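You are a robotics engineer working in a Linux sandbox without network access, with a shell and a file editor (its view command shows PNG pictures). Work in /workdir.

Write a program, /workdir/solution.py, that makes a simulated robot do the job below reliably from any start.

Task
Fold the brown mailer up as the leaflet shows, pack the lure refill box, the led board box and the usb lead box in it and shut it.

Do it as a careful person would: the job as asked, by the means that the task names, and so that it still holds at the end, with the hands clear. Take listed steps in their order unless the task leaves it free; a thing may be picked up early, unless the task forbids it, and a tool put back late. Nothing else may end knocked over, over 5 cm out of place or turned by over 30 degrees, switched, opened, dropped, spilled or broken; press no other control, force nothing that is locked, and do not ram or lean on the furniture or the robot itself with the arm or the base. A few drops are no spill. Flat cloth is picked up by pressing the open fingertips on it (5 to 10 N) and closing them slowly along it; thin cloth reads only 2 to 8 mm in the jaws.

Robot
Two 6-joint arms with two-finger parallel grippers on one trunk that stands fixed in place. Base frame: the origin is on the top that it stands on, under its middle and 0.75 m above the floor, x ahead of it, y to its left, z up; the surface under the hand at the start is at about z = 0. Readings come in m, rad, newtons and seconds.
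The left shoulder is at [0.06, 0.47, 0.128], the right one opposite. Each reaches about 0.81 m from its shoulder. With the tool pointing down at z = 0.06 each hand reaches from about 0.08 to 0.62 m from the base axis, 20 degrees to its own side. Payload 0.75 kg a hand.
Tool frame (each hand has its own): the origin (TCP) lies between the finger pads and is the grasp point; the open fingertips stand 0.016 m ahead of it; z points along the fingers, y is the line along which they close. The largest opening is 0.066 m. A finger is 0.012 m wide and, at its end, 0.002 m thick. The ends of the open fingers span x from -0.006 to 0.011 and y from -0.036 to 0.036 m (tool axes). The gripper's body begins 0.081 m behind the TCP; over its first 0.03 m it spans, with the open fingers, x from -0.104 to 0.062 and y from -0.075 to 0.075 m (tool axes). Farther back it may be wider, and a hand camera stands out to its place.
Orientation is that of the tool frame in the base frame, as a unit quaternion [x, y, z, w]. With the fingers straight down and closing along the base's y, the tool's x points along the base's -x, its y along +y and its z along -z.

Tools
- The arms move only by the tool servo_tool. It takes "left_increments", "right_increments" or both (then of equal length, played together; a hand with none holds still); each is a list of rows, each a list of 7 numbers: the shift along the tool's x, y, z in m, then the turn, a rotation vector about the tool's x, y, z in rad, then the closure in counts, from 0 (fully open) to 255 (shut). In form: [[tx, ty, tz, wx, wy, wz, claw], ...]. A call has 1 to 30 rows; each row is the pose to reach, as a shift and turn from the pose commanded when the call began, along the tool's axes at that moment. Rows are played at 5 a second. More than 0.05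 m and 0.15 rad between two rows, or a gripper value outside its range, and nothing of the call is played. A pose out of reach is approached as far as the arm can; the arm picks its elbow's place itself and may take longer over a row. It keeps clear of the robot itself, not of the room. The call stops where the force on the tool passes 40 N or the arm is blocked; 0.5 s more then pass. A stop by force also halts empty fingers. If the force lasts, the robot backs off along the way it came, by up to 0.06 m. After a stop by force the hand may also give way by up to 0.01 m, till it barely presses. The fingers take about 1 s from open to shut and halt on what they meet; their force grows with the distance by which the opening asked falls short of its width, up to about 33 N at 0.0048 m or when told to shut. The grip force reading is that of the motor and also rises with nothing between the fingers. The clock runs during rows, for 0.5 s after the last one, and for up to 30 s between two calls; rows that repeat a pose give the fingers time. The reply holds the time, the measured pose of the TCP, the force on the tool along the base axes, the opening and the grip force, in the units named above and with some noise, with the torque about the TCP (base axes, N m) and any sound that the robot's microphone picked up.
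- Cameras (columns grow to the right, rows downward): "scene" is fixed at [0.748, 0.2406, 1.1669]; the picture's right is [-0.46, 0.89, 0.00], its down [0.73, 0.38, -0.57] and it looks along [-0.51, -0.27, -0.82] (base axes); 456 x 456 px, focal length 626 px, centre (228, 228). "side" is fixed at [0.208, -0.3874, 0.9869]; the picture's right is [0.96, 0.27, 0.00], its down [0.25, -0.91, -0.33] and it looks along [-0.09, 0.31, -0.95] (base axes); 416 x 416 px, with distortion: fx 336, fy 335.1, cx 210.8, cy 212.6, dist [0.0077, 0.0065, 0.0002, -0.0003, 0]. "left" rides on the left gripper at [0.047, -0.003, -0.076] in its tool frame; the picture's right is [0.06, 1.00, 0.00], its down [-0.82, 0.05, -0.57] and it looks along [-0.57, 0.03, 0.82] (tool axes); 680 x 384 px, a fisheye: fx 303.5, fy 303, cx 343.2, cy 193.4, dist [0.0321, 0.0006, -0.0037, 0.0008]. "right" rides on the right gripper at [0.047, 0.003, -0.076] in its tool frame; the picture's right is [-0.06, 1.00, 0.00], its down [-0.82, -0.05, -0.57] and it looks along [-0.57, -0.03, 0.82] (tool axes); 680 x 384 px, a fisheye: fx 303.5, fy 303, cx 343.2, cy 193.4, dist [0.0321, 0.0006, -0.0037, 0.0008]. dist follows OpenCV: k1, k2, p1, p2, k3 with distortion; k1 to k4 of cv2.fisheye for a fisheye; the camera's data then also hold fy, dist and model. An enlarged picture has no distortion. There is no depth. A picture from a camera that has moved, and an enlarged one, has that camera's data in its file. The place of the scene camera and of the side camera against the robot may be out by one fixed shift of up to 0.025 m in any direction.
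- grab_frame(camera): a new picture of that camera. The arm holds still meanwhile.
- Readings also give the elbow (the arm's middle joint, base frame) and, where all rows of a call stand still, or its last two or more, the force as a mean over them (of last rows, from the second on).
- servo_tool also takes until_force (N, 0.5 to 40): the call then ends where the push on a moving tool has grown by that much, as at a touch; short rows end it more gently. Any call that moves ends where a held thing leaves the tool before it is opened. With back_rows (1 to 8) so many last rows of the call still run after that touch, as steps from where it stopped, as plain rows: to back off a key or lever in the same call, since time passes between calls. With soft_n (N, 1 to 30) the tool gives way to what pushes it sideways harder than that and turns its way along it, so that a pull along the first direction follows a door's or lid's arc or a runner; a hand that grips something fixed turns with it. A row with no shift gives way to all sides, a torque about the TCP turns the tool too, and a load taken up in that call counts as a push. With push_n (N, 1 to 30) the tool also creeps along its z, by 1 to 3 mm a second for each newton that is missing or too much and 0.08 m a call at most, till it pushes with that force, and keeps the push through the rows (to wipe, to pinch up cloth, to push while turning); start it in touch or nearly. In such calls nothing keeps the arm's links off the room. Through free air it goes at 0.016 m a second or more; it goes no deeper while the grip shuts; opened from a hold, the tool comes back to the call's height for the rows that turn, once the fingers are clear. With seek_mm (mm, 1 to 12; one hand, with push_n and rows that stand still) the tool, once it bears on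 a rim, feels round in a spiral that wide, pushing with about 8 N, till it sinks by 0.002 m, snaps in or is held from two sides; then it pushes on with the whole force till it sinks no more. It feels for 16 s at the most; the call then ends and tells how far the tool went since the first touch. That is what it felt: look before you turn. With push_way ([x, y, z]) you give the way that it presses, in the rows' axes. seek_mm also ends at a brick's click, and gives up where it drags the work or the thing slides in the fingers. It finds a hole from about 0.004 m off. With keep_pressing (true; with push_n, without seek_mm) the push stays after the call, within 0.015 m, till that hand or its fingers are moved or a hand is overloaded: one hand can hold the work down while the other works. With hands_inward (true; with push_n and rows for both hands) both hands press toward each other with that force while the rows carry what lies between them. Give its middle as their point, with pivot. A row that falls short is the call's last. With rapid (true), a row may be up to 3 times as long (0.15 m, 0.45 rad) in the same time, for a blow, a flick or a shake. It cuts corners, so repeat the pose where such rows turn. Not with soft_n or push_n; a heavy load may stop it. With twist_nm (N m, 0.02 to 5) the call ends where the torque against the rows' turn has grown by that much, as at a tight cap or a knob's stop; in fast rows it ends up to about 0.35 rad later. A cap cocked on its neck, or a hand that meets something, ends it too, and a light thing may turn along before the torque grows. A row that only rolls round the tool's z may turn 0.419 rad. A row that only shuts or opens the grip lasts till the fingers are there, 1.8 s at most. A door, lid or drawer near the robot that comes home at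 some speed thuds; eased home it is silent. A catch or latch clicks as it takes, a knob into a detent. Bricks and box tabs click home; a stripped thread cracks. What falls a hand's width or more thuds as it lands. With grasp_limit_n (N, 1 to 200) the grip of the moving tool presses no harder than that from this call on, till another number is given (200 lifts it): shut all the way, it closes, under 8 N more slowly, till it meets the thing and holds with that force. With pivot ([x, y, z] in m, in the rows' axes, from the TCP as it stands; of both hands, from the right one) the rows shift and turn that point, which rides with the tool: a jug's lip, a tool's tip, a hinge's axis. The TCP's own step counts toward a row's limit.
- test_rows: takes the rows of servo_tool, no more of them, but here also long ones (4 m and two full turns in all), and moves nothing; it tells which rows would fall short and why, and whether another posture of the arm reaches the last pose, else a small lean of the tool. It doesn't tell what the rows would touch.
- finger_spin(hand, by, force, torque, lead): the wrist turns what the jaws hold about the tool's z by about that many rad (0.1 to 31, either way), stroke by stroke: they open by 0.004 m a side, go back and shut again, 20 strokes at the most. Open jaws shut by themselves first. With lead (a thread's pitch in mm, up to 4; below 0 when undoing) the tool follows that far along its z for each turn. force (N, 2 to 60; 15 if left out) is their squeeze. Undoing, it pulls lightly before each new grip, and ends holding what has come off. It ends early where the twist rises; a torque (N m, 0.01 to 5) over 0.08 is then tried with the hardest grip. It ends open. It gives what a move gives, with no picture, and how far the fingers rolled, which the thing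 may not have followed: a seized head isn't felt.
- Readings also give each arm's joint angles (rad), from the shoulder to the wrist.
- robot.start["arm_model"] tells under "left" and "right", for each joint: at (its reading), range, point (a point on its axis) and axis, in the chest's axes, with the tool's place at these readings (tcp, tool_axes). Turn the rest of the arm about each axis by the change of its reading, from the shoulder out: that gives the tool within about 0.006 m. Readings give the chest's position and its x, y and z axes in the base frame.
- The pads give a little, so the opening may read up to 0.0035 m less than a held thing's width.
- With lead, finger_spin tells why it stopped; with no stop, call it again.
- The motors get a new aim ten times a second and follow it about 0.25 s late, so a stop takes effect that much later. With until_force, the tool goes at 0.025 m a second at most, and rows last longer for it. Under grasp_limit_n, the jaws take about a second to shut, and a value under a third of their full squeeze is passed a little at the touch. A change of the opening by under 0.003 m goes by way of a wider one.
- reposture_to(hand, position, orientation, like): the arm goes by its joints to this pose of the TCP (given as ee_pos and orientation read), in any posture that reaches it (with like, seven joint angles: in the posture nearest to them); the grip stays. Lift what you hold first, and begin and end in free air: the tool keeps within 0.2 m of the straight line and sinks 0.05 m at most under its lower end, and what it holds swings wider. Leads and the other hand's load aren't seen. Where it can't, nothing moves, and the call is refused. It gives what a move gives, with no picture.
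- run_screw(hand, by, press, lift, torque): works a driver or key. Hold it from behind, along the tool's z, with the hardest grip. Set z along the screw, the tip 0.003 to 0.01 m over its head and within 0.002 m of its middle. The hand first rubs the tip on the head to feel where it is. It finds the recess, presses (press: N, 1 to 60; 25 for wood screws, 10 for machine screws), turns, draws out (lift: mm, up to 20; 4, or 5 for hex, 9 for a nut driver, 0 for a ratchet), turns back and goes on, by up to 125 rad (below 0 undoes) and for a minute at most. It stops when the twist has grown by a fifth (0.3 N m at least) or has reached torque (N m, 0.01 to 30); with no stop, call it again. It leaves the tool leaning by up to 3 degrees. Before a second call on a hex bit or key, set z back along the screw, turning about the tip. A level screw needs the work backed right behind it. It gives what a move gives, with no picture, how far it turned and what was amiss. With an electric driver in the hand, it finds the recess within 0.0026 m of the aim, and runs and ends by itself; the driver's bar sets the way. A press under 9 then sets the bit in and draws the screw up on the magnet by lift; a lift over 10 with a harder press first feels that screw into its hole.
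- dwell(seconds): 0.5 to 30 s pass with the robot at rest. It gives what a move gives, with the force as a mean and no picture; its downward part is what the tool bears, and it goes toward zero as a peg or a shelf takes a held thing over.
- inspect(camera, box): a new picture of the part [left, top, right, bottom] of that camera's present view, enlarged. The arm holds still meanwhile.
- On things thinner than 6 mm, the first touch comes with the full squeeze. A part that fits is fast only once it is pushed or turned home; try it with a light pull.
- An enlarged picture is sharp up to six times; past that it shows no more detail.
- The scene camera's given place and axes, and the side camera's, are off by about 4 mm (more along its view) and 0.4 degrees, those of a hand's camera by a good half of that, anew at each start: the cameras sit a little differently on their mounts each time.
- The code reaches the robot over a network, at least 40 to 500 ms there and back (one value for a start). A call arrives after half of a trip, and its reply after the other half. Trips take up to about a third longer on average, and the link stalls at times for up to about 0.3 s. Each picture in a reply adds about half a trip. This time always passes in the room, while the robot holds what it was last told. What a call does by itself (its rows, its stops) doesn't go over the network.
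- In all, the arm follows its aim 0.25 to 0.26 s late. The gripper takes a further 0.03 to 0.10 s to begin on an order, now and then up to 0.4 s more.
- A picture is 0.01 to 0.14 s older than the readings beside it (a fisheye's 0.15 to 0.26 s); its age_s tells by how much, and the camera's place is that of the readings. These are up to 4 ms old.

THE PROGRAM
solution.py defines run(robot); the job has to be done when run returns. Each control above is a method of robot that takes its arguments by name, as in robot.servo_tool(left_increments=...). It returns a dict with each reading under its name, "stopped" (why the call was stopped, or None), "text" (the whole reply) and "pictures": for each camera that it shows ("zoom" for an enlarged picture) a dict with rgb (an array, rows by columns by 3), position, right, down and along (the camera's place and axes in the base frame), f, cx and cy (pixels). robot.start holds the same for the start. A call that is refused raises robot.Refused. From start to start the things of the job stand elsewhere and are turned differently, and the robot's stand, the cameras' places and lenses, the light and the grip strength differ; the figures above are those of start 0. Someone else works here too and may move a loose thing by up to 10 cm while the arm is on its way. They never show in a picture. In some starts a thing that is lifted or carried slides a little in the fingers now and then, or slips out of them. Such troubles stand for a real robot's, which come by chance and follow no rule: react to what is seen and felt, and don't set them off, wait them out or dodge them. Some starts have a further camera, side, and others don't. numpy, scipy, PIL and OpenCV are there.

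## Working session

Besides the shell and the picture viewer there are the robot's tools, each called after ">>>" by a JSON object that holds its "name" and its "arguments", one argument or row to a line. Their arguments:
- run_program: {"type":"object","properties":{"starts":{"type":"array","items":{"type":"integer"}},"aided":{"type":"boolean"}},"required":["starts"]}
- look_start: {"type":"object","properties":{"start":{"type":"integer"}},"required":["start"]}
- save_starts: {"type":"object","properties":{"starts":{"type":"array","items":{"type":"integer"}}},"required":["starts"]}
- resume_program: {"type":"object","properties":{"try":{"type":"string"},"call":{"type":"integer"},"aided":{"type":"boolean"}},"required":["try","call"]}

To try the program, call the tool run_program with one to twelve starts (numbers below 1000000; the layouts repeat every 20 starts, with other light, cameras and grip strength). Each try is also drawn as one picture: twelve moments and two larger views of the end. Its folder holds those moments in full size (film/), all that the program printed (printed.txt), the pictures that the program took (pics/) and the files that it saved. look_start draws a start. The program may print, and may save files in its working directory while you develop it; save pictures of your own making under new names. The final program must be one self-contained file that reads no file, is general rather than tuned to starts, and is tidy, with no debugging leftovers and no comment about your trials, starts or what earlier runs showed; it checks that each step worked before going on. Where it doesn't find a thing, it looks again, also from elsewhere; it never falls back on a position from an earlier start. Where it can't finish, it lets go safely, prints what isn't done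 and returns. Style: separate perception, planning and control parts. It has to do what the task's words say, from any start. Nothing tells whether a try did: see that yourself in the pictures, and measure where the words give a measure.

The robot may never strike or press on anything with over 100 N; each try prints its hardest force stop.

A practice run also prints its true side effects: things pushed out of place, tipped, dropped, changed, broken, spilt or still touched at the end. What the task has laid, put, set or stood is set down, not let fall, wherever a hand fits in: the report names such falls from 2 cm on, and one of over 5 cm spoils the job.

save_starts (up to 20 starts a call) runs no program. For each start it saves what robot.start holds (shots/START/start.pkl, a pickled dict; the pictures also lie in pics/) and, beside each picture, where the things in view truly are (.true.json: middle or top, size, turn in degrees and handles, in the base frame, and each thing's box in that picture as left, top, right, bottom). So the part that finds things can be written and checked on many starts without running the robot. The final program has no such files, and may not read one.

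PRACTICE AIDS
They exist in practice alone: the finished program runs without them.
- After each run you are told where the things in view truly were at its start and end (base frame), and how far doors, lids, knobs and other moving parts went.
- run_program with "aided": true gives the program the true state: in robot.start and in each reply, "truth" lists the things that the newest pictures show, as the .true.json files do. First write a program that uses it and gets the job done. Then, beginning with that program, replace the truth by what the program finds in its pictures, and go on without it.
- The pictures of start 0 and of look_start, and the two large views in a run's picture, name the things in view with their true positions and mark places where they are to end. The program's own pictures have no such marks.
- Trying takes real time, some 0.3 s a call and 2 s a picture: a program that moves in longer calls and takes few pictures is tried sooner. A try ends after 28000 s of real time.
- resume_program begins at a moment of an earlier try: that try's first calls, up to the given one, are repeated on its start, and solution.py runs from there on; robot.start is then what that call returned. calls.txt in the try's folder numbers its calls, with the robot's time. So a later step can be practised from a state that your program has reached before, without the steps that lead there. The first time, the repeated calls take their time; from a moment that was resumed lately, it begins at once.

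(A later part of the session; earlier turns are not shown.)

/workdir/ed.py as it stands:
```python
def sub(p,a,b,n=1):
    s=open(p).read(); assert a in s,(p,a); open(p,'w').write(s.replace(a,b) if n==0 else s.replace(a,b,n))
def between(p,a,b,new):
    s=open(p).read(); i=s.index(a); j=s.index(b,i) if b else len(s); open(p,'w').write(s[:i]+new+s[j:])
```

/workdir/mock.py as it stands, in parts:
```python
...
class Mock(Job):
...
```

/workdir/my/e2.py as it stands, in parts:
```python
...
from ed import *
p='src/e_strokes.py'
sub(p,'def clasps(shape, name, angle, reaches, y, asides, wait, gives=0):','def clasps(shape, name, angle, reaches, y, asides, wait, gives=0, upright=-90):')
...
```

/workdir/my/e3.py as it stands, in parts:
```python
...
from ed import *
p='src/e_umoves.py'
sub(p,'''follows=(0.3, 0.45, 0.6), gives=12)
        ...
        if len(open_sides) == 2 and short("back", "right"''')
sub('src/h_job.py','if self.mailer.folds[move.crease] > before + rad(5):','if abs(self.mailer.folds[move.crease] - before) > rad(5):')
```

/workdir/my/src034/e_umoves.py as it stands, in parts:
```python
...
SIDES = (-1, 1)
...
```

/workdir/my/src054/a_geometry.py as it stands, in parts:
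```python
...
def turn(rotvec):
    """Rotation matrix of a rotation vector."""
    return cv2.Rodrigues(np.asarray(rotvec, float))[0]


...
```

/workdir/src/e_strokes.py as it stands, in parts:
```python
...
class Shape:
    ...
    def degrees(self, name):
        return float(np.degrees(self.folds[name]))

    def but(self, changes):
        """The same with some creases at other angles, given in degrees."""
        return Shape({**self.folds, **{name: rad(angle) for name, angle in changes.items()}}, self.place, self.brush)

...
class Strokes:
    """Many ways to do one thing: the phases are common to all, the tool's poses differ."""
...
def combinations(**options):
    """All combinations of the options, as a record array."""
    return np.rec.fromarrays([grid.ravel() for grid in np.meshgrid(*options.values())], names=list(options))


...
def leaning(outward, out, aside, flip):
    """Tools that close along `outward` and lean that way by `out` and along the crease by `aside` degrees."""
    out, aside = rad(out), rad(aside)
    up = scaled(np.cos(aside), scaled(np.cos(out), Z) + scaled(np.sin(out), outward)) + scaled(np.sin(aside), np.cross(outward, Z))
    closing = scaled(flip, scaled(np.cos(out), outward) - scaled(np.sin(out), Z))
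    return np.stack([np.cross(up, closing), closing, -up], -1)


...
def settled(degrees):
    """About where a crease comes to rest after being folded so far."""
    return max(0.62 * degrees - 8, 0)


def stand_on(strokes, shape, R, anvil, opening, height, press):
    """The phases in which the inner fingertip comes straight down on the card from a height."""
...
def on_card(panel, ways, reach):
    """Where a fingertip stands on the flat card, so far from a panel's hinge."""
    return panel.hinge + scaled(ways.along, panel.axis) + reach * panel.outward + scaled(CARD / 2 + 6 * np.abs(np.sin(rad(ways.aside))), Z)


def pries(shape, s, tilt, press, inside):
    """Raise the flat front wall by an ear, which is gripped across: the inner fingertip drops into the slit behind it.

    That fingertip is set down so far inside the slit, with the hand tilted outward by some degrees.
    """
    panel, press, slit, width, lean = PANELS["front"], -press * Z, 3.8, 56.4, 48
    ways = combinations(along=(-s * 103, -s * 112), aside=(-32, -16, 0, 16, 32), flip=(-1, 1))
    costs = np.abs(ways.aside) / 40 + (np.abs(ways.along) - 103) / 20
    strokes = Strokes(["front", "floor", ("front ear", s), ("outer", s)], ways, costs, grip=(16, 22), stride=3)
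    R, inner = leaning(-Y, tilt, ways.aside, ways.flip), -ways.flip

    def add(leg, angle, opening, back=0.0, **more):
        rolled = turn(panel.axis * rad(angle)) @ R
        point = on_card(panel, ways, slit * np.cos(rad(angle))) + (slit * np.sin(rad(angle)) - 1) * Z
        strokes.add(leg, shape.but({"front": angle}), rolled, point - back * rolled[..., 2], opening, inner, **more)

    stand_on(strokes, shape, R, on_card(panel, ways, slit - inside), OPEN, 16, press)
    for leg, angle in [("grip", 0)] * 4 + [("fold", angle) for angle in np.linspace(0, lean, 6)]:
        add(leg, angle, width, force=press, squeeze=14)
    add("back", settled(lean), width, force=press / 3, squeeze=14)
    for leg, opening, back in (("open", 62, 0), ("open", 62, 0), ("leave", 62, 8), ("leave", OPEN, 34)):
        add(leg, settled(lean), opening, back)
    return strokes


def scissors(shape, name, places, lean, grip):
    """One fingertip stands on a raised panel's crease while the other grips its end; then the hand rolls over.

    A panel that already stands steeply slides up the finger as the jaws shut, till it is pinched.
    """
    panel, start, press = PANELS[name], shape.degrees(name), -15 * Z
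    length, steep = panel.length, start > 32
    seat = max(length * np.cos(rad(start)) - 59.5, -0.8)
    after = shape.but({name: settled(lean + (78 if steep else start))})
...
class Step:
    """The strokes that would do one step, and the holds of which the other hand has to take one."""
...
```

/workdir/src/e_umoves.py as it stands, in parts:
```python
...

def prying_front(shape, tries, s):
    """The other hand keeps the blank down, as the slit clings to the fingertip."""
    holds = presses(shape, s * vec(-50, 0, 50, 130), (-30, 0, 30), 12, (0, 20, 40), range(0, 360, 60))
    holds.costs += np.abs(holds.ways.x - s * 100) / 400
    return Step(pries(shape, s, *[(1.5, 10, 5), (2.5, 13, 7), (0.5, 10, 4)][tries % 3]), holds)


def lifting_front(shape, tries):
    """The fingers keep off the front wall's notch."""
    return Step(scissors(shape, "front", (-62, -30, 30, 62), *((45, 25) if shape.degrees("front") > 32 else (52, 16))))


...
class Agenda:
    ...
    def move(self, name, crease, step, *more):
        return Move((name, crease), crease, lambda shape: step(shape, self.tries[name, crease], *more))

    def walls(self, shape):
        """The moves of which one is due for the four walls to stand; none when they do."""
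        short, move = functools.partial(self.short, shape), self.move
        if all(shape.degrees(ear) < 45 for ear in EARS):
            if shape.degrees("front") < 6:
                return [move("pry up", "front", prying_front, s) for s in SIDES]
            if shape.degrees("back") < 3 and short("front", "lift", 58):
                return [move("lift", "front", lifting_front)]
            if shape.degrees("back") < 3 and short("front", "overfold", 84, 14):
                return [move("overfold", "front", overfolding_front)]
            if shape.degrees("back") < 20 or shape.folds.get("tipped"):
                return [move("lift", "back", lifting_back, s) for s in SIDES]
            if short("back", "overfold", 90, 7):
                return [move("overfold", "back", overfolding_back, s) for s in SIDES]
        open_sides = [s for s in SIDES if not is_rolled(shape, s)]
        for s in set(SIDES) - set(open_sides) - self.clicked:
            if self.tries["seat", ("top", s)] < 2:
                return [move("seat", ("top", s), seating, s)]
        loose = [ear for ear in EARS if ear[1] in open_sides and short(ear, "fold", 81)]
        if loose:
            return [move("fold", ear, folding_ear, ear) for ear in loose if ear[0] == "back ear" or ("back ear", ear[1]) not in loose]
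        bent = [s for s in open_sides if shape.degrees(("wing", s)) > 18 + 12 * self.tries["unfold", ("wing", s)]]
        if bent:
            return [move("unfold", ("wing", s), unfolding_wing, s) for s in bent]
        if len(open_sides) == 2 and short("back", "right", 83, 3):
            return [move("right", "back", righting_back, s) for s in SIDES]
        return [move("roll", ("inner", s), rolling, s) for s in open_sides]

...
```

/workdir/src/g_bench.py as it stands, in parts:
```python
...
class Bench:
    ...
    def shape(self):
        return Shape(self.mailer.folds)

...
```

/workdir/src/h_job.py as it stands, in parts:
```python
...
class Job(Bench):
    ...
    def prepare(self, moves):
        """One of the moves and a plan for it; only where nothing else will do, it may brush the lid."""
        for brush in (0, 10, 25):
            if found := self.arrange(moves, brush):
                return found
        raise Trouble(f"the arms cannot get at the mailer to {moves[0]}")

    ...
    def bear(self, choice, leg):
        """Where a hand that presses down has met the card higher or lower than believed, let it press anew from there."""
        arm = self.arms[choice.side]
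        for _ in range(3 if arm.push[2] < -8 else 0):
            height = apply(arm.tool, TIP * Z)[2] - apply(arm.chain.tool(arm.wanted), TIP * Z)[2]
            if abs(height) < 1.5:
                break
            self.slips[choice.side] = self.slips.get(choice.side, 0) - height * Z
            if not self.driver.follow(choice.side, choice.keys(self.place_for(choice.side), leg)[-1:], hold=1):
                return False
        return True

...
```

>>> {"name": "run_program", "arguments": {
  "starts": [0,21,27,34,35,37],
  "aided": true
}}

```text
start 0: the program ran to its end; ended at 43 s after 23 calls; force stops 0; side effects: none; picture: runs/055_start0/film.png
truly, at the start (base frame, m): brown mailer middle [0.086, -0.189, 0.002], turned 33.0 degrees; lure refill box middle [0.309, 0.133, 0.02], turned 112.0 degrees; brown mailer inside top [0.084, -0.186, 0.003], turned 33.0 degrees; led board box middle [0.23, 0.095, 0.02], turned 116.0 degrees; usb lead box middle [0.151, 0.057, 0.021], turned 119.0 degrees; spares board middle [0.23, 0.095, 0.006], turned 116.0 degrees; brown mailer right inner wall middle [0.249, -0.083, 0.002], turned to 0.0 degrees (shut 90.0, open 0.0); brown mailer right wall top middle [0.22, -0.102, 0.002], turned to 0.0 degrees (shut 90.0, open 0.0); brown mailer right front ear middle [0.23, -0.199, 0.002], turned to -0.0 degrees (shut 90.0, open 0.0); brown mailer right outer wall middle [0.191, -0.121, 0.002], turned to -0.0 degrees (shut 90.0, open 0.0); brown mailer right back ear middle [0.135, -0.054, 0.002], turned to 0.0 degrees (shut 90.0, open 0.0); brown mailer right lid wing middle [0.079, 0.015, 0.002], turned to 0.0 degrees (shut 90.0, open 0.0); brown mailer front wall middle [0.134, -0.263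, 0.002], turned to 0.0 degrees (shut 90.0, open 0.0); brown mailer back wall middle [0.038, -0.116, 0.002], turned to -0.0 degrees (shut 90.0, open 0.0); brown mailer left front ear middle [0.037, -0.325, 0.002], turned to -0.0 degrees (shut 90.0, open 0.0); brown mailer lid middle [-0.009, -0.043, 0.002], turned to -0.0 degrees (shut 90.0, open 0.0)
truly, at the end (base frame, m): brown mailer middle [0.074, -0.188, 0.002], turned 35.0 degrees; lure refill box middle [0.309, 0.134, 0.02], turned 111.0 degrees; brown mailer inside top [0.071, -0.184, 0.003], turned 35.0 degrees; led board box middle [0.229, 0.097, 0.02], turned 115.0 degrees; usb lead box middle [0.15, 0.06, 0.021], turned 118.0 degrees; brown mailer left front ear middle [0.03, -0.324, 0.009], turned to -0.3 degrees (shut 90.0, open 0.0); brown mailer front wall middle [0.124, -0.258, 0.009], turned to 14.6 degrees (shut 90.0, open 0.0); brown mailer left outer wall middle [-0.028, -0.26, 0.002], turned to -0.1 degrees (shut 90.0, open 0.0); brown mailer left wall top middle [-0.056, -0.28, 0.002], turned to -0.0 degrees (shut 90.0, open 0.0); brown mailer left inner wall middle [-0.084, -0.3, 0.002], turned to 0.1 degrees (shut 90.0, open 0.0); brown mailer right front ear middle [0.217, -0.191, 0.009], turned to -1.0 degrees (shut 90.0, open 0.0); brown mailer left back ear middle [-0.07, -0.184, 0.002], turned to 0.3 degrees (shut 90.0, open 0.0); brown mailer back wall middle [0.023, -0.116, 0.002], turned to 0.0 degrees (shut 90.0, open 0.0); brown mailer right outer wall middle [0.176, -0.115, 0.002], turned to 0.3 degrees (shut 90.0, open 0.0); brown mailer right wall top middle [0.204, -0.095, 0.002], turned to 0.5 degrees (shut 90.0, open 0.0)
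truly, parts that move: brown mailer right inner wall turns from 90 (shut) to 0 (open) degrees: 0 at the start, 0 to 0 on the way, -0 at the end; brown mailer right wall top turns from 90 (shut) to 0 (open) degrees: 0 at the start, 0 to 0.6 on the way, 0.5 at the end; brown mailer right front ear turns from 90 (shut) to 0 (open) degrees: -0 at the start, -3.2 to 3.5 on the way, -1 at the end; brown mailer right outer wall turns from 90 (shut) to 0 (open) degrees: -0 at the start, -0.9 to 2.6 on the way, 0.3 at the end; brown mailer right back ear turns from 90 (shut) to 0 (open) degrees: 0 at the start, -0.3 to 0.4 on the way, 0.2 at the end; brown mailer right lid wing turns from 90 (shut) to 0 (open) degrees: 0 at the start, 0 to 0.5 on the way, 0.5 at the end; brown mailer front wall turns from 90 (shut) to 0 (open) degrees: 0 at the start, 0 to 44.4 on the way, 14.6 at the end; brown mailer back wall turns from 90 (shut) to 0 (open) degrees: -0 at the start, -0 to 9.9 on the way, 0 at the end

start 21: the program ran to its end; ended at 125 s after 56 calls; force stops 2, the hardest at 45 N; side effects: none; picture: runs/055_start21/film.png
truly, at the start (base frame, m): brown mailer middle [0.091, -0.124, 0.002], turned 31.0 degrees; lure refill box middle [0.415, -0.066, 0.02], turned 2.0 degrees; brown mailer inside top [0.089, -0.12, 0.003], turned 31.0 degrees; led board box middle [0.407, 0.021, 0.02], turned 6.0 degrees; usb lead box middle [0.398, 0.109, 0.021], turned 9.0 degrees; spares board middle [0.407, 0.021, 0.006], turned 6.0 degrees; brown mailer right inner wall middle [0.259, -0.025, 0.002], turned to 0.0 degrees (shut 90.0, open 0.0); brown mailer right wall top middle [0.229, -0.042, 0.002], turned to 0.0 degrees (shut 90.0, open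 0.0); brown mailer right outer wall middle [0.199, -0.06, 0.002], turned to -0.0 degrees (shut 90.0, open 0.0); brown mailer right back ear middle [0.146, 0.009, 0.002], turned to 0.0 degrees (shut 90.0, open 0.0); brown mailer right front ear middle [0.234, -0.14, 0.002], turned to -0.0 degrees (shut 90.0, open 0.0); brown mailer right lid wing middle [0.093, 0.08, 0.002], turned to 0.0 degrees (shut 90.0, open 0.0); brown mailer front wall middle [0.136, -0.199, 0.002], turned to 0.0 degrees (shut 90.0, open 0.0); brown mailer back wall middle [0.047, -0.048, 0.002], turned to -0.0 degrees (shut 90.0, open 0.0); brown mailer left front ear middle [0.036, -0.257, 0.002], turned to -0.0 degrees (shut 90.0, open 0.0); brown mailer lid middle [0.003, 0.026, 0.002], turned to -0.0 degrees (shut 90.0, open 0.0)
truly, at the end (base frame, m): brown mailer middle [0.097, -0.127, 0.002], turned 33.0 degrees; lure refill box middle [0.415, -0.066, 0.02], turned 2.0 degrees; brown mailer inside top [0.095, -0.124, 0.003], turned 33.0 degrees; led board box middle [0.407, 0.021, 0.02], turned 6.0 degrees; usb lead box middle [0.398, 0.109, 0.021], turned 9.0 degrees; brown mailer left front ear middle [0.049, -0.263, 0.004], turned to 0.2 degrees (shut 90.0, open 0.0); brown mailer right outer wall middle [0.202, -0.059, 0.002], turned to 0.7 degrees (shut 90.0, open 0.0); brown mailer right back ear middle [0.146, 0.008, 0.002], turned to 1.3 degrees (shut 90.0, open 0.0); brown mailer left outer wall middle [-0.007, -0.196, 0.002], turned to 0.6 degrees (shut 90.0, open 0.0); brown mailer back wall middle [0.049, -0.054, 0.002], turned to 0.1 degrees (shut 90.0, open 0.0); brown mailer left wall top middle [-0.036, -0.215, 0.002], turned to 0.7 degrees (shut 90.0, open 0.0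); brown mailer right wall top middle [0.231, -0.039, 0.002], turned to 0.0 degrees (shut 90.0, open 0.0); brown mailer front wall middle [0.145, -0.2, 0.004], turned to 4.1 degrees (shut 90.0, open 0.0); brown mailer left inner wall middle [-0.065, -0.234, 0.003], turned to 0.4 degrees (shut 90.0, open 0.0); brown mailer right front ear middle [0.241, -0.136, 0.004], turned to 1.1 degrees (shut 90.0, open 0.0); brown mailer right inner wall middle [0.259, -0.021, 0.003], turned to -0.0 degrees (shut 90.0, open 0.0)
truly, parts that move: brown mailer right inner wall turns from 90 (shut) to 0 (open) degrees: 0 at the start, 0 to 0 on the way, -0 at the end; brown mailer right wall top turns from 90 (shut) to 0 (open) degrees: 0 at the start, 0 to 0 on the way, 0 at the end; brown mailer right outer wall turns from 90 (shut) to 0 (open) degrees: -0 at the start, -0 to 0.8 on the way, 0.7 at the end; brown mailer right back ear turns from 90 (shut) to 0 (open) degrees: 0 at the start, 0 to 1.4 on the way, 1.3 at the end; brown mailer right front ear turns from 90 (shut) to 0 (open) degrees: -0 at the start, -0 to 1.1 on the way, 1.1 at the end; brown mailer right lid wing turns from 90 (shut) to 0 (open) degrees: 0 at the start, 0 to 1.1 on the way, 1.1 at the end; brown mailer front wall turns from 90 (shut) to 0 (open) degrees: 0 at the start, 0 to 4.2 on the way, 4.1 at the end; brown mailer back wall turns from 90 (shut) to 0 (open) degrees: -0 at the start, -0.1 to 0.1 on the way, 0.1 at the end

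start 27: the program ran to its end; ended at 4 s after 2 calls; force stops 0; side effects: none; picture: runs/055_start27/film.png
truly, at the start (base frame, m): brown mailer middle [0.073, -0.231, 0.002], turned 20.0 degrees; lure refill box middle [0.295, 0.182, 0.02], turned 127.0 degrees; brown mailer inside top [0.072, -0.227, 0.003], turned 20.0 degrees; led board box middle [0.228, 0.125, 0.02], turned 131.0 degrees; usb lead box middle [0.161, 0.068, 0.021], turned 134.0 degrees; spares board middle [0.228, 0.125, 0.006], turned 131.0 degrees; brown mailer right inner wall middle [0.255, -0.165, 0.002], turned to 0.0 degrees (shut 90.0, open 0.0); brown mailer right lid wing middle [0.112, -0.031, 0.002], turned to 0.0 degrees (shut 90.0, open 0.0); brown mailer right back ear middle [0.152, -0.11, 0.002], turned to 0.0 degrees (shut 90.0, open 0.0); brown mailer right wall top middle [0.223, -0.176, 0.002], turned to 0.0 degrees (shut 90.0, open 0.0); brown mailer right front ear middle [0.21, -0.273, 0.002], turned to -0.0 degrees (shut 90.0, open 0.0); brown mailer right outer wall middle [0.19, -0.188, 0.002], turned to -0.0 degrees (shut 90.0, open 0.0); brown mailer front wall middle [0.103, -0.313, 0.002], turned to 0.0 degrees (shut 90.0, open 0.0); brown mailer lid middle [0.014, -0.067, 0.002], turned to -0.0 degrees (shut 90.0, open 0.0); brown mailer back wall middle [0.043, -0.148, 0.002], turned to -0.0 degrees (shut 90.0, open 0.0); brown mailer tuck flap middle [-0.015, 0.011, 0.002], turned to -0.0 degrees (shut 90.0, open 0.0)
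truly, at the end (base frame, m): brown mailer middle [0.073, -0.231, 0.002], turned 20.0 degrees; lure refill box middle [0.295, 0.182, 0.02], turned 127.0 degrees; brown mailer inside top [0.072, -0.227, 0.003], turned 20.0 degrees; led board box middle [0.228, 0.125, 0.02], turned 131.0 degrees; usb lead box middle [0.161, 0.068, 0.021], turned 134.0 degrees; brown mailer front wall middle [0.103, -0.313, 0.002], turned to 0.0 degrees (shut 90.0, open 0.0); brown mailer right front ear middle [0.21, -0.273, 0.002], turned to -0.0 degrees (shut 90.0, open 0.0); brown mailer left front ear middle [-0.006, -0.351, 0.002], turned to -0.0 degrees (shut 90.0, open 0.0); brown mailer right outer wall middle [0.19, -0.188, 0.002], turned to -0.0 degrees (shut 90.0, open 0.0); spares board middle [0.228, 0.125, 0.006], turned 131.0 degrees
truly, parts that move: brown mailer right inner wall turns from 90 (shut) to 0 (open) degrees: 0 at the start, 0 to 0 on the way, 0 at the end; brown mailer right lid wing turns from 90 (shut) to 0 (open) degrees: 0 at the start, 0 to 0 on the way, 0 at the end; brown mailer right back ear turns from 90 (shut) to 0 (open) degrees: 0 at the start, 0 to 0 on the way, 0 at the end; brown mailer right wall top turns from 90 (shut) to 0 (open) degrees: 0 at the start, 0 to 0 on the way, 0 at the end; brown mailer right front ear turns from 90 (shut) to 0 (open) degrees: -0 at the start, -0 to -0 on the way, -0 at the end; brown mailer right outer wall turns from 90 (shut) to 0 (open) degrees: -0 at the start, -0 to -0 on the way, -0 at the end; brown mailer front wall turns from 90 (shut) to 0 (open) degrees: 0 at the start, 0 to 0 on the way, 0 at the end; brown mailer lid turns from 90 (shut) to 0 (open) degrees: -0 at the start, -0 to -0 on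 the way, -0 at the end

start 34: the program ran to its end; ended at 83 s after 37 calls; force stops 0; side effects: none; picture: runs/055_start34/film.png
truly, at the start (base frame, m): brown mailer middle [0.223, 0.141, 0.002], turned -104.0 degrees; lure refill box middle [0.394, -0.308, 0.02], turned 24.0 degrees; brown mailer inside top [0.227, 0.14, 0.003], turned -104.0 degrees; led board box middle [0.354, -0.23, 0.02], turned 27.0 degrees; usb lead box middle [0.314, -0.152, 0.021], turned 31.0 degrees; spares board middle [0.354, -0.23, 0.006], turned 27.0 degrees; brown mailer lid middle [0.392, 0.099, 0.002], turned to -0.0 degrees (shut 90.0, open 0.0); brown mailer back wall middle [0.309, 0.12, 0.002], turned to -0.0 degrees (shut 90.0, open 0.0); brown mailer right lid wing middle [0.368, -0.003, 0.002], turned to 0.0 degrees (shut 90.0, open 0.0); brown mailer right back ear middle [0.28, 0.009, 0.002], turned to 0.0 degrees (shut 90.0, open 0.0); brown mailer tuck flap middle [0.473, 0.08, 0.002], turned to -0.0 degrees (shut 90.0, open 0.0); brown mailer right outer wall middle [0.193, 0.02, 0.002], turned to -0.0 degrees (shut 90.0, open 0.0); brown mailer left lid wing middle [0.418, 0.201, 0.002], turned to 0.0 degrees (shut 90.0, open 0.0); brown mailer left back ear middle [0.335, 0.232, 0.002], turned to 0.0 degrees (shut 90.0, open 0.0); brown mailer right wall top middle [0.185, -0.014, 0.002], turned to 0.0 degrees (shut 90.0, open 0.0); mailer leaflet middle [0.605, 0.056, 0.133], turned -92.0 degrees
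truly, at the end (base frame, m): brown mailer middle [0.22, 0.136, 0.002], turned -104.0 degrees; lure refill box middle [0.394, -0.308, 0.02], turned 24.0 degrees; brown mailer inside top [0.223, 0.135, 0.003], turned -104.0 degrees; led board box middle [0.354, -0.23, 0.02], turned 27.0 degrees; usb lead box middle [0.314, -0.152, 0.021], turned 31.0 degrees; brown mailer left front ear middle [0.165, 0.268, 0.013], turned to -1.0 degrees (shut 90.0, open 0.0); brown mailer right outer wall middle [0.189, 0.015, 0.002], turned to 0.0 degrees (shut 90.0, open 0.0); brown mailer right back ear middle [0.276, 0.004, 0.002], turned to 0.0 degrees (shut 90.0, open 0.0); brown mailer back wall middle [0.305, 0.115, 0.002], turned to 0.0 degrees (shut 90.0, open 0.0); brown mailer left outer wall middle [0.25, 0.257, 0.002], turned to 0.0 degrees (shut 90.0, open 0.0); brown mailer left wall top middle [0.258, 0.291, 0.002], turned to 0.2 degrees (shut 90.0, open 0.0); brown mailer right wall top middle [0.181, -0.019, 0.002], turned to -0.0 degrees (shut 90.0, open 0.0); brown mailer front wall middle [0.137, 0.157, 0.014], turned to 23.0 degrees (shut 90.0, open 0.0); brown mailer left inner wall middle [0.266, 0.324, 0.002], turned to -0.0 degrees (shut 90.0, open 0.0); brown mailer right front ear middle [0.11, 0.045, 0.013], turned to 0.0 degrees (shut 90.0, open 0.0); brown mailer right inner wall middle [0.173, -0.052, 0.002], turned to -0.0 degrees (shut 90.0, open 0.0)
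truly, parts that move: brown mailer lid turns from 90 (shut) to 0 (open) degrees: -0 at the start, -0 to -0 on the way, 0 at the end; brown mailer back wall turns from 90 (shut) to 0 (open) degrees: -0 at the start, -0 to 0.1 on the way, 0 at the end; brown mailer right lid wing turns from 90 (shut) to 0 (open) degrees: 0 at the start, 0 to 0 on the way, 0 at the end; brown mailer right back ear turns from 90 (shut) to 0 (open) degrees: 0 at the start, 0 to 0 on the way, 0 at the end; brown mailer tuck flap turns from 90 (shut) to 0 (open) degrees: -0 at the start, -0 to -0 on the way, -0 at the end; brown mailer right outer wall turns from 90 (shut) to 0 (open) degrees: -0 at the start, -0 to 0.2 on the way, 0 at the end; brown mailer left lid wing turns from 90 (shut) to 0 (open) degrees: 0 at the start, 0 to 0.1 on the way, 0.1 at the end; brown mailer left back ear turns from 90 (shut) to 0 (open) degrees: 0 at the start, 0 to 0 on the way, 0 at the end

start 35: the program ran to its end; ended at 79 s after 35 calls; force stops 1, the hardest at 42 N; side effects: none; picture: runs/055_start35/film.png
truly, at the start (base frame, m): brown mailer middle [0.077, -0.215, 0.002], turned 10.0 degrees; lure refill box middle [0.349, 0.145, 0.02], turned -141.0 degrees; brown mailer inside top [0.076, -0.211, 0.003], turned 10.0 degrees; led board box middle [0.409, 0.08, 0.02], turned -137.0 degrees; usb lead box middle [0.468, 0.016, 0.021], turned -134.0 degrees; spares board middle [0.409, 0.08, 0.006], turned -137.0 degrees; brown mailer right lid wing middle [0.151, -0.024, 0.002], turned to 0.0 degrees (shut 90.0, open 0.0); brown mailer right back ear middle [0.175, -0.11, 0.002], turned to 0.0 degrees (shut 90.0, open 0.0); brown mailer right inner wall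 middle [0.268, -0.181, 0.002], turned to 0.0 degrees (shut 90.0, open 0.0); brown mailer right wall top middle [0.234, -0.187, 0.002], turned to 0.0 degrees (shut 90.0, open 0.0); brown mailer right front ear middle [0.205, -0.28, 0.002], turned to -0.0 degrees (shut 90.0, open 0.0); brown mailer right outer wall middle [0.2, -0.193, 0.002], turned to -0.0 degrees (shut 90.0, open 0.0); brown mailer lid middle [0.047, -0.043, 0.002], turned to -0.0 degrees (shut 90.0, open 0.0); brown mailer tuck flap middle [0.033, 0.039, 0.002], turned to -0.0 degrees (shut 90.0, open 0.0); brown mailer front wall middle [0.092, -0.301, 0.002], turned to 0.0 degrees (shut 90.0, open 0.0); brown mailer back wall middle [0.062, -0.128, 0.002], turned to -0.0 degrees (shut 90.0, open 0.0)
truly, at the end (base frame, m): brown mailer middle [0.06, -0.204, 0.002], turned 15.0 degrees; lure refill box middle [0.349, 0.145, 0.02], turned -141.0 degrees; brown mailer inside top [0.059, -0.2, 0.003], turned 15.0 degrees; led board box middle [0.409, 0.08, 0.02], turned -137.0 degrees; usb lead box middle [0.468, 0.016, 0.021], turned -134.0 degrees; brown mailer front wall middle [0.082, -0.288, 0.01], turned to 16.4 degrees (shut 90.0, open 0.0); brown mailer left front ear middle [-0.03, -0.316, 0.01], turned to -0.4 degrees (shut 90.0, open 0.0); brown mailer right front ear middle [0.193, -0.257, 0.01], turned to 0.8 degrees (shut 90.0, open 0.0); brown mailer left outer wall middle [-0.061, -0.236, 0.002], turned to 0.5 degrees (shut 90.0, open 0.0); mailer leaflet middle [-0.176, 0.17, 0.133], turned 48.0 degrees; brown mailer left wall top middle [-0.095, -0.245, 0.002], turned to -0.3 degrees (shut 90.0, open 0.0); brown mailer right outer wall middle [0.18, -0.172, 0.002], turned to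 0.3 degrees (shut 90.0, open 0.0); brown mailer back wall middle [0.037, -0.119, 0.002], turned to -0.1 degrees (shut 90.0, open 0.0); brown mailer left inner wall middle [-0.128, -0.254, 0.002], turned to -0.2 degrees (shut 90.0, open 0.0); brown mailer left back ear middle [-0.074, -0.15, 0.002], turned to 0.7 degrees (shut 90.0, open 0.0); brown mailer right wall top middle [0.214, -0.163, 0.002], turned to 0.7 degrees (shut 90.0, open 0.0)
truly, parts that move: brown mailer right lid wing turns from 90 (shut) to 0 (open) degrees: 0 at the start, 0 to 0 on the way, 0 at the end; brown mailer right back ear turns from 90 (shut) to 0 (open) degrees: 0 at the start, 0 to 0.1 on the way, 0.1 at the end; brown mailer right inner wall turns from 90 (shut) to 0 (open) degrees: 0 at the start, 0 to 0 on the way, -0 at the end; brown mailer right wall top turns from 90 (shut) to 0 (open) degrees: 0 at the start, 0 to 0.7 on the way, 0.7 at the end; brown mailer right front ear turns from 90 (shut) to 0 (open) degrees: -0 at the start, -4 to 1.8 on the way, 0.8 at the end; brown mailer right outer wall turns from 90 (shut) to 0 (open) degrees: -0 at the start, -1.3 to 2.5 on the way, 0.3 at the end; brown mailer lid turns from 90 (shut) to 0 (open) degrees: -0 at the start, -0.1 to 1.4 on the way, 1.4 at the end; brown mailer tuck flap turns from 90 (shut) to 0 (open) degrees: -0 at the start, -0 to -0 on the way, -0 at the end

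start 37: the program ran to its end; ended at 106 s after 49 calls; force stops 0; side effects: none; picture: runs/055_start37/film.png
truly, at the start (base frame, m): brown mailer middle [0.159, 0.157, 0.002], turned -81.0 degrees; lure refill box middle [0.175, -0.261, 0.02], turned -74.0 degrees; brown mailer inside top [0.163, 0.158, 0.003], turned -81.0 degrees; led board box middle [0.258, -0.232, 0.02], turned -71.0 degrees; usb lead box middle [0.341, -0.202, 0.021], turned -67.0 degrees; brown mailer right lid wing middle [0.347, 0.079, 0.002], turned to 0.0 degrees (shut 90.0, open 0.0); brown mailer right back ear middle [0.262, 0.056, 0.002], turned to 0.0 degrees (shut 90.0, open 0.0); brown mailer lid middle [0.331, 0.183, 0.002], turned to -0.0 degrees (shut 90.0, open 0.0); spares board middle [0.258, -0.232, 0.006], turned -71.0 degrees; brown mailer tuck flap middle [0.413, 0.196, 0.002], turned to -0.0 degrees (shut 90.0, open 0.0); brown mailer back wall middle [0.246, 0.17, 0.002], turned to -0.0 degrees (shut 90.0, open 0.0); mailer leaflet middle [0.58, 0.014, 0.133], turned -86.0 degrees; brown mailer right outer wall middle [0.177, 0.033, 0.002], turned to -0.0 degrees (shut 90.0, open 0.0); brown mailer right wall top middle [0.183, -0.001, 0.002], turned to 0.0 degrees (shut 90.0, open 0.0); brown mailer right inner wall middle [0.188, -0.035, 0.002], turned to 0.0 degrees (shut 90.0, open 0.0); brown mailer left lid wing middle [0.316, 0.287, 0.002], turned to 0.0 degrees (shut 90.0, open 0.0)
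truly, at the end (base frame, m): brown mailer middle [0.158, 0.153, 0.002], turned -82.0 degrees; lure refill box middle [0.175, -0.261, 0.02], turned -74.0 degrees; brown mailer inside top [0.162, 0.153, 0.003], turned -82.0 degrees; led board box middle [0.258, -0.232, 0.02], turned -71.0 degrees; usb lead box middle [0.341, -0.202, 0.021], turned -67.0 degrees; brown mailer left front ear middle [0.056, 0.254, 0.002], turned to 0.3 degrees (shut 90.0, open 0.0); brown mailer right outer wall middle [0.176, 0.029, 0.002], turned to 0.0 degrees (shut 90.0, open 0.0); brown mailer right back ear middle [0.261, 0.052, 0.002], turned to 0.2 degrees (shut 90.0, open 0.0); brown mailer left outer wall middle [0.14, 0.277, 0.002], turned to 0.1 degrees (shut 90.0, open 0.0); brown mailer right wall top middle [0.181, -0.005, 0.002], turned to -0.0 degrees (shut 90.0, open 0.0); brown mailer left wall top middle [0.135, 0.311, 0.002], turned to 0.8 degrees (shut 90.0, open 0.0); brown mailer back wall middle [0.246, 0.166, 0.002], turned to 0.0 degrees (shut 90.0, open 0.0); brown mailer right front ear middle [0.089, 0.027, 0.002], turned to 0.0 degrees (shut 90.0, open 0.0); brown mailer left inner wall middle [0.131, 0.345, 0.002], turned to 0.0 degrees (shut 90.0, open 0.0); brown mailer right inner wall middle [0.186, -0.039, 0.002], turned to -0.0 degrees (shut 90.0, open 0.0); brown mailer front wall middle [0.072, 0.14, 0.002], turned to 0.1 degrees (shut 90.0, open 0.0)
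truly, parts that move: brown mailer right lid wing turns from 90 (shut) to 0 (open) degrees: 0 at the start, 0 to 0 on the way, 0 at the end; brown mailer right back ear turns from 90 (shut) to 0 (open) degrees: 0 at the start, 0 to 0.2 on the way, 0.2 at the end; brown mailer lid turns from 90 (shut) to 0 (open) degrees: -0 at the start, -0 to -0 on the way, -0 at the end; brown mailer tuck flap turns from 90 (shut) to 0 (open) degrees: -0 at the start, -0 to -0 on the way, -0 at the end; brown mailer back wall turns from 90 (shut) to 0 (open) degrees: -0 at the start, -0 to -0 on the way, 0 at the end; brown mailer right outer wall turns from 90 (shut) to 0 (open) degrees: -0 at the start, -0 to 0.2 on the way, 0 at the end; brown mailer right wall top turns from 90 (shut) to 0 (open) degrees: 0 at the start, 0 to 0 on the way, -0 at the end; brown mailer right inner wall turns from 90 (shut) to 0 (open) degrees: 0 at the start, 0 to 0 on the way, -0 at the end
```

```bash
cd /workdir; for s in 0 21 27 34 35 37; do echo "-- $s"; W=130 ./lg 055 $s | grep -v "glance\|seen" | head -14; done
```

```text
-- 0
 plan ('pry up', 'front') 2.74 R:alo=-112,asi=-32,fli=-1 L:x=0,y=30,azi=60,lea=20,rol=120 9s
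[8] set+grip l tip [ 2.1 33.5  4.8] err [ 3.6  3.7 -0.7] F [ -6. -12.  17.] op 0.0
[10] set r tip [112.4 -89.2   1.6] err [-1.4 -1.4 -2. ] F [-6. -3. 19.] op 66.0
[12] grip r tip [113.3 -86.2   1.2] err [-0.7  1.7  0.5] F [-1.  3. 25.] op 55.0
[13] fold r tip [113.2 -76.   21.5] err [-0.6  2.4 -3.3] F [-13.  -6.  17.] op 54.2
  [18] NO sh0.41 mv [-2.3 -0.6  5.6] BAD FW=22/15 FW~90 RFE~90
== FW=14 call 23 t=43 cpu=14 @14:48:19 | FW=15 L=2? | [74, -188, 2] 35 t0
-- 21
 plan ('pry up', 'front') 2.25 R:alo=103,asi=-16,fli=1 L:x=50,y=30,azi=0,lea=40,rol=180 14s
[8] set+grip l tip [47.6 33.3  7.4] err [-0.7  2.9  0.3] F [-2. -1. 20.] op 0.0
[10] set r tip [-102.5  -91.9    1.1] err [ 1.5 -2.9 -2.2] F [ 3. -0. 20.] op 65.3
   TEXT 12 ['stopped in row 3 (right hand): the force on the tool passed its limit at 44 N (the readings are from after the stop);
[12] grip STOPPED r tip [-101.8  -94.8    0.8] err [0. 0. 0.] F [ 0. -4.  7.] op 57.9
==  call 17 t=39 cpu=18 @14:48:18 |  | [95, -125, 2] 32 t0
 plan ('pry up', 'front') 2.42 R:alo=103,asi=-16,fli=1 L:x=50,y=30,azi=30,lea=20,rol=240 12s
   anchor 18 right [-0.09 -0.99 -1.9 ]
   anchor 20 left [ 0.14  1.31 -8.72]
[25] set+grip l tip [47.6 30.9  3.2] err [-2.6  2.2 -0.9] F [-5. -9. 18.] op 0.0
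[27] set r tip [-104.4  -89.3    1.8] err [ 0.4 -2.5 -1.6] F [ 0. -2. 36.] op 65.9
   TEXT 29 ['stopped in row 2 (right hand): the force on the tool passed its limit at 45 N (the readings are from after the stop);
[29] grip STOPPED r tip [-104.3  -89.3    2.1] err [0. 0. 0.] F [2. 2. 4.] op 65.5
==  call 34 t=76 cpu=33 @14:49:23 |  | [95, -126, 2] 32 t0
-- 27
dev.Trouble: the arms cannot get at the mailer to pry up the front

-- 34
 plan ('pry up', 'front') 1.87 L:alo=103,asi=0,fli=1 R:x=50,y=-30,azi=0,lea=20,rol=240 2s
[8] set+grip r tip [ 52.4 -32.2   1.4] err [ 2.7 -0.  -1.9] F [-8. -0. 16.] op 0.1
[11] set l tip [-108.2  -90.1    0.3] err [-3.2 -2.5 -1.3] F [ 1.  1. 16.] op 66.1
[12] grip l tip [-107.9  -89.1    0.6] err [-2.9 -1.3 -0.2] F [-1.  1. 19.] op 53.6
[13] fold l tip [-107.1  -77.3   18.6] err [-2.   0.2 -6. ] F [-4. -8. 10.] op 40.4
== FW=5 call 18 t=38 cpu=5 @14:47:58 | FW=4 | [222, 140, 2] -104 t0
 plan ('pry up', 'front') 2.04 L:alo=103,asi=0,fli=1 R:x=50,y=30,azi=330,lea=20,rol=300 13s
  no travel ['right', 'left'] ((25,),)
[26] set+grip r tip [49.6 33.3  0.3] err [1.2 6.1 2.2] F [-12.   3.  19.] op 0.0
[29] set l tip [-106.3  -87.1    0.1] err [-2.9 -2.2 -2.5] F [ 0.  1. 17.] op 66.1
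[31] grip l tip [-106.3  -88.     0.1] err [-3.1 -0.9  0.7] F [1. 3. 9.] op 55.3
[32] fold l tip [-105.4  -78.7   23.2] err [-2.1 -1.5 -0.1] F [ -7. -13.  29.] op 55.2
== FW=22 call 37 t=82 cpu=21 @14:49:17 | FW=23 | [220, 136, 2] -104 t0
-- 35
 slide R:x=-40,y=20,azi=0,lea=0,rol=120 [  83.8 -210.9    9.9] -> [ 223.8 -190.9    9.9] 8
   TEXT 7 ['stopped in row 4 (right hand): the force on the tool passed its limit at 42 N (the readings are from after the stop); 
[7] set+grip STOPPED r tip [-41.7  19.9   2.2] err [0. 0. 0.] F [ 0. -2.  6.] op 0.1
 plan ('pry up', 'front') 1.97 R:alo=-103,asi=-32,fli=-1 L:x=0,y=30,azi=90,lea=20,rol=60 20s
  no travel ['left', 'right'] ((25,),)
   anchor 11 right [ 0.4  -5.42 -7.54]
   anchor 13 left [ 0.2 -0.   0.3]
[19] set+grip l tip [-1.7 31.   2.3] err [ 1.   1.7 -2.3] F [ -2. -15.  21.] op 0.0
[22] set r tip [106.  -86.5   1.5] err [ 0.2  0.3 -2.3] F [-3. -3. 16.] op 65.0
[24] grip r tip [105.9 -86.3   1.4] err [0.  0.8 0.8] F [ 2. -2. 34.] op 63.0
[25] fold r tip [106.5 -77.6  23.1] err [ 0.7  0.  -1.7] F [-5. -9. 20.] op 55.0
  [30] NO sh0.33 mv [ 3.5 -2.8  5.6] BAD FW=24/17 FW~90 TF~90 RFE~90
== FW=16 call 35 t=79 cpu=25 @14:49:10 | FW=16 LLW=2? | [60, -204, 2] 15 t0
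-- 37
 plan ('pry up', 'front') 2.23 L:alo=103,asi=0,fli=-1 R:x=50,y=30,azi=30,lea=40,rol=120 6s
[8] set+grip r tip [52.  35.5  5.2] err [ 3.5  3.8 -1.8] F [-6.  4. 19.] op 0.1
[11] set l tip [-105.9  -88.1    1.6] err [-4.7  0.7 -0.2] F [ 2. -1. 11.] op 65.9
[12] grip l tip [-105.8  -87.1    1.4] err [-4.6  1.9  0.4] F [-3.  1. 22.] op 58.4
[13] fold l tip [-106.5  -75.9   18.4] err [-5.3  2.8 -6.2] F [-3. -3.  2.] op 42.6
==  call 18 t=44 cpu=8 @14:48:09 |  | [158, 156, 2] -81 t0
 plan ('pry up', 'front') 2.44 L:alo=103,asi=0,fli=-1 R:x=50,y=30,azi=30,lea=40,rol=120 5s
[24] set+grip r tip [50.9 34.4  5.3] err [ 2.8  2.6 -1.5] F [-10.   4.  18.] op 0.1
[27] set l tip [-102.5  -87.     1. ] err [-1.8 -0.  -0.5] F [ 3.  1. 16.] op 65.4
[28] grip l tip [-103.1  -89.     1. ] err [-2.4  0.2  0.3] F [ 0.  1. 20.] op 55.0
[29] fold l tip [-105.9  -78.    17.6] err [-5.   1.2 -6.9] F [-4. -6.  9.] op 41.0
==  call 34 t=72 cpu=14 @14:48:59 |  | [159, 156, 2] -82 t0
 plan ('pry up', 'front') 2.55 L:alo=112,asi=0,fli=-1 R:x=50,y=0,azi=30,lea=40,rol=0 4s
[40] set+grip r tip [54.3  2.9  3.7] err [ 2.   1.8 -1.3] F [-11.   3.  17.] op 0.1
```

```bash
cd /workdir; cat > my/e4.py <<'E'
import sys; sys.path.insert(0,'/workdir')
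from ed import *
p='src/e_strokes.py'
between(p,'def pries','def scissors','''def pries(shape, tilt, press, inside):
    """Raise the flat front wall by an ear, which is gripped across: the inner fingertip drops into the slit behind it.

    That fingertip is set down so far inside the slit, with the hand tilted outward by some degrees.
    As the slit clings to it, the other one levers it out in the end.
    """
    panel, press, slit, width, lean, lever = PANELS["front"], -press * Z, 3.8, 56.4, 50, 13
    ways = combinations(along=(-103, 103), aside=(-32, -20, -10, 0, 10, 20, 32), flip=(-1, 1))
    touches = ["front", "floor", *((part, s) for part in ("front ear", "outer") for s in SIDES)]
    strokes = Strokes(touches, ways, np.abs(np.abs(ways.aside) - 12) / 40, grip=(18, 23), stride=3)
    R, inner, rest = leaning(-Y, tilt, ways.aside, ways.flip), -ways.flip, settled(lean)

    def on_ear(wall, reach):
        return on_card(panel, ways, reach * np.cos(rad(wall))) + (reach * np.sin(rad(wall)) - 1) * Z

    def add(leg, wall, hand, point, opening, finger=inner, **more):
        strokes.add(leg, shape.but({"front": wall}), turn(panel.axis * rad(hand)) @ R, point, opening, finger, **more)

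    stand_on(strokes, shape, R, on_card(panel, ways, slit - inside), OPEN, 16, press)
    for leg, angle in [("grip", 0)] * 4 + [("fold", angle) for angle in np.linspace(0, lean, 6)]:
        add(leg, angle, angle, on_ear(angle, slit), width, force=press, squeeze=14)
    for opening in (63, 63, lever):
        add("open", rest, lean, on_ear(lean, slit), opening, force=press / 4)
    for hand, lift in ((rest, 0), (-10, 1), (-10, 5), (-5, 35)):
        add("leave", rest, hand, on_ear(rest, slit + lever) + lift * Z, lever, -inner)
    return strokes


''')
p='src/e_umoves.py'
between(p,'def prying_front','def lifting_front','''def prying_front(shape, tries):
    return Step(pries(shape, *[(0.7, 8, 5), (2, 9, 6), (-0.5, 10, 7), (1.3, 12, 4)][tries % 4]))


''')
sub(p,'[move("pry up", "front", prying_front, s) for s in SIDES]','[move("pry up", "front", prying_front)]')
sub('src/h_job.py','if abs(height) < 1.5:','if abs(height) < 1.5 or height < 0 and np.linalg.norm(arm.force) > 25:')
E
python3 my/e4.py; cat > my/fl2.py <<'E'
import sys; sys.path.insert(0,'/workdir')
from mock import *
import mock
for k in map(int,sys.argv[1:]):
    out=[k]; b=mock.Mock(k)
    try: mv,p=b.prepare(b.agenda.walls(b.shape)); out+=[round(p.cost,1),b.slid,p.work.side[0]]
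    except Trouble: out+=['NONE']
    log(*out,end='; ',flush=True)
E
(timeout 500 python3 my/fl2.py 0 1 2 3 4 5 6 7 8 9 > my/a.txt 2>&1 & timeout 500 python3 my/fl2.py 10 11 12 13 14 15 16 17 18 19 > my/b.txt 2>&1; wait); cat my/a.txt my/b.txt
```

```text
0 0.1 0 r; 1 0.3 0 r; 2 0.9 0 l; 3 1.1 1 l; 4 0.2 0 r; 5 1.0 0 r; 6 1.9 0 r; 7 0.9 1 r; 8 0.2 0 r; 9 0.6 0 l; 10 2.2 1 r; 11 0.0 0 l; 12 1.2 1 l; 13 0.8 0 r; 14 0.2 0 l; 15 0.9 0 r; 16 0.0 0 l; 17 0.8 0 l; 18 1.2 1 l; 19 0.6 0 l; 
```

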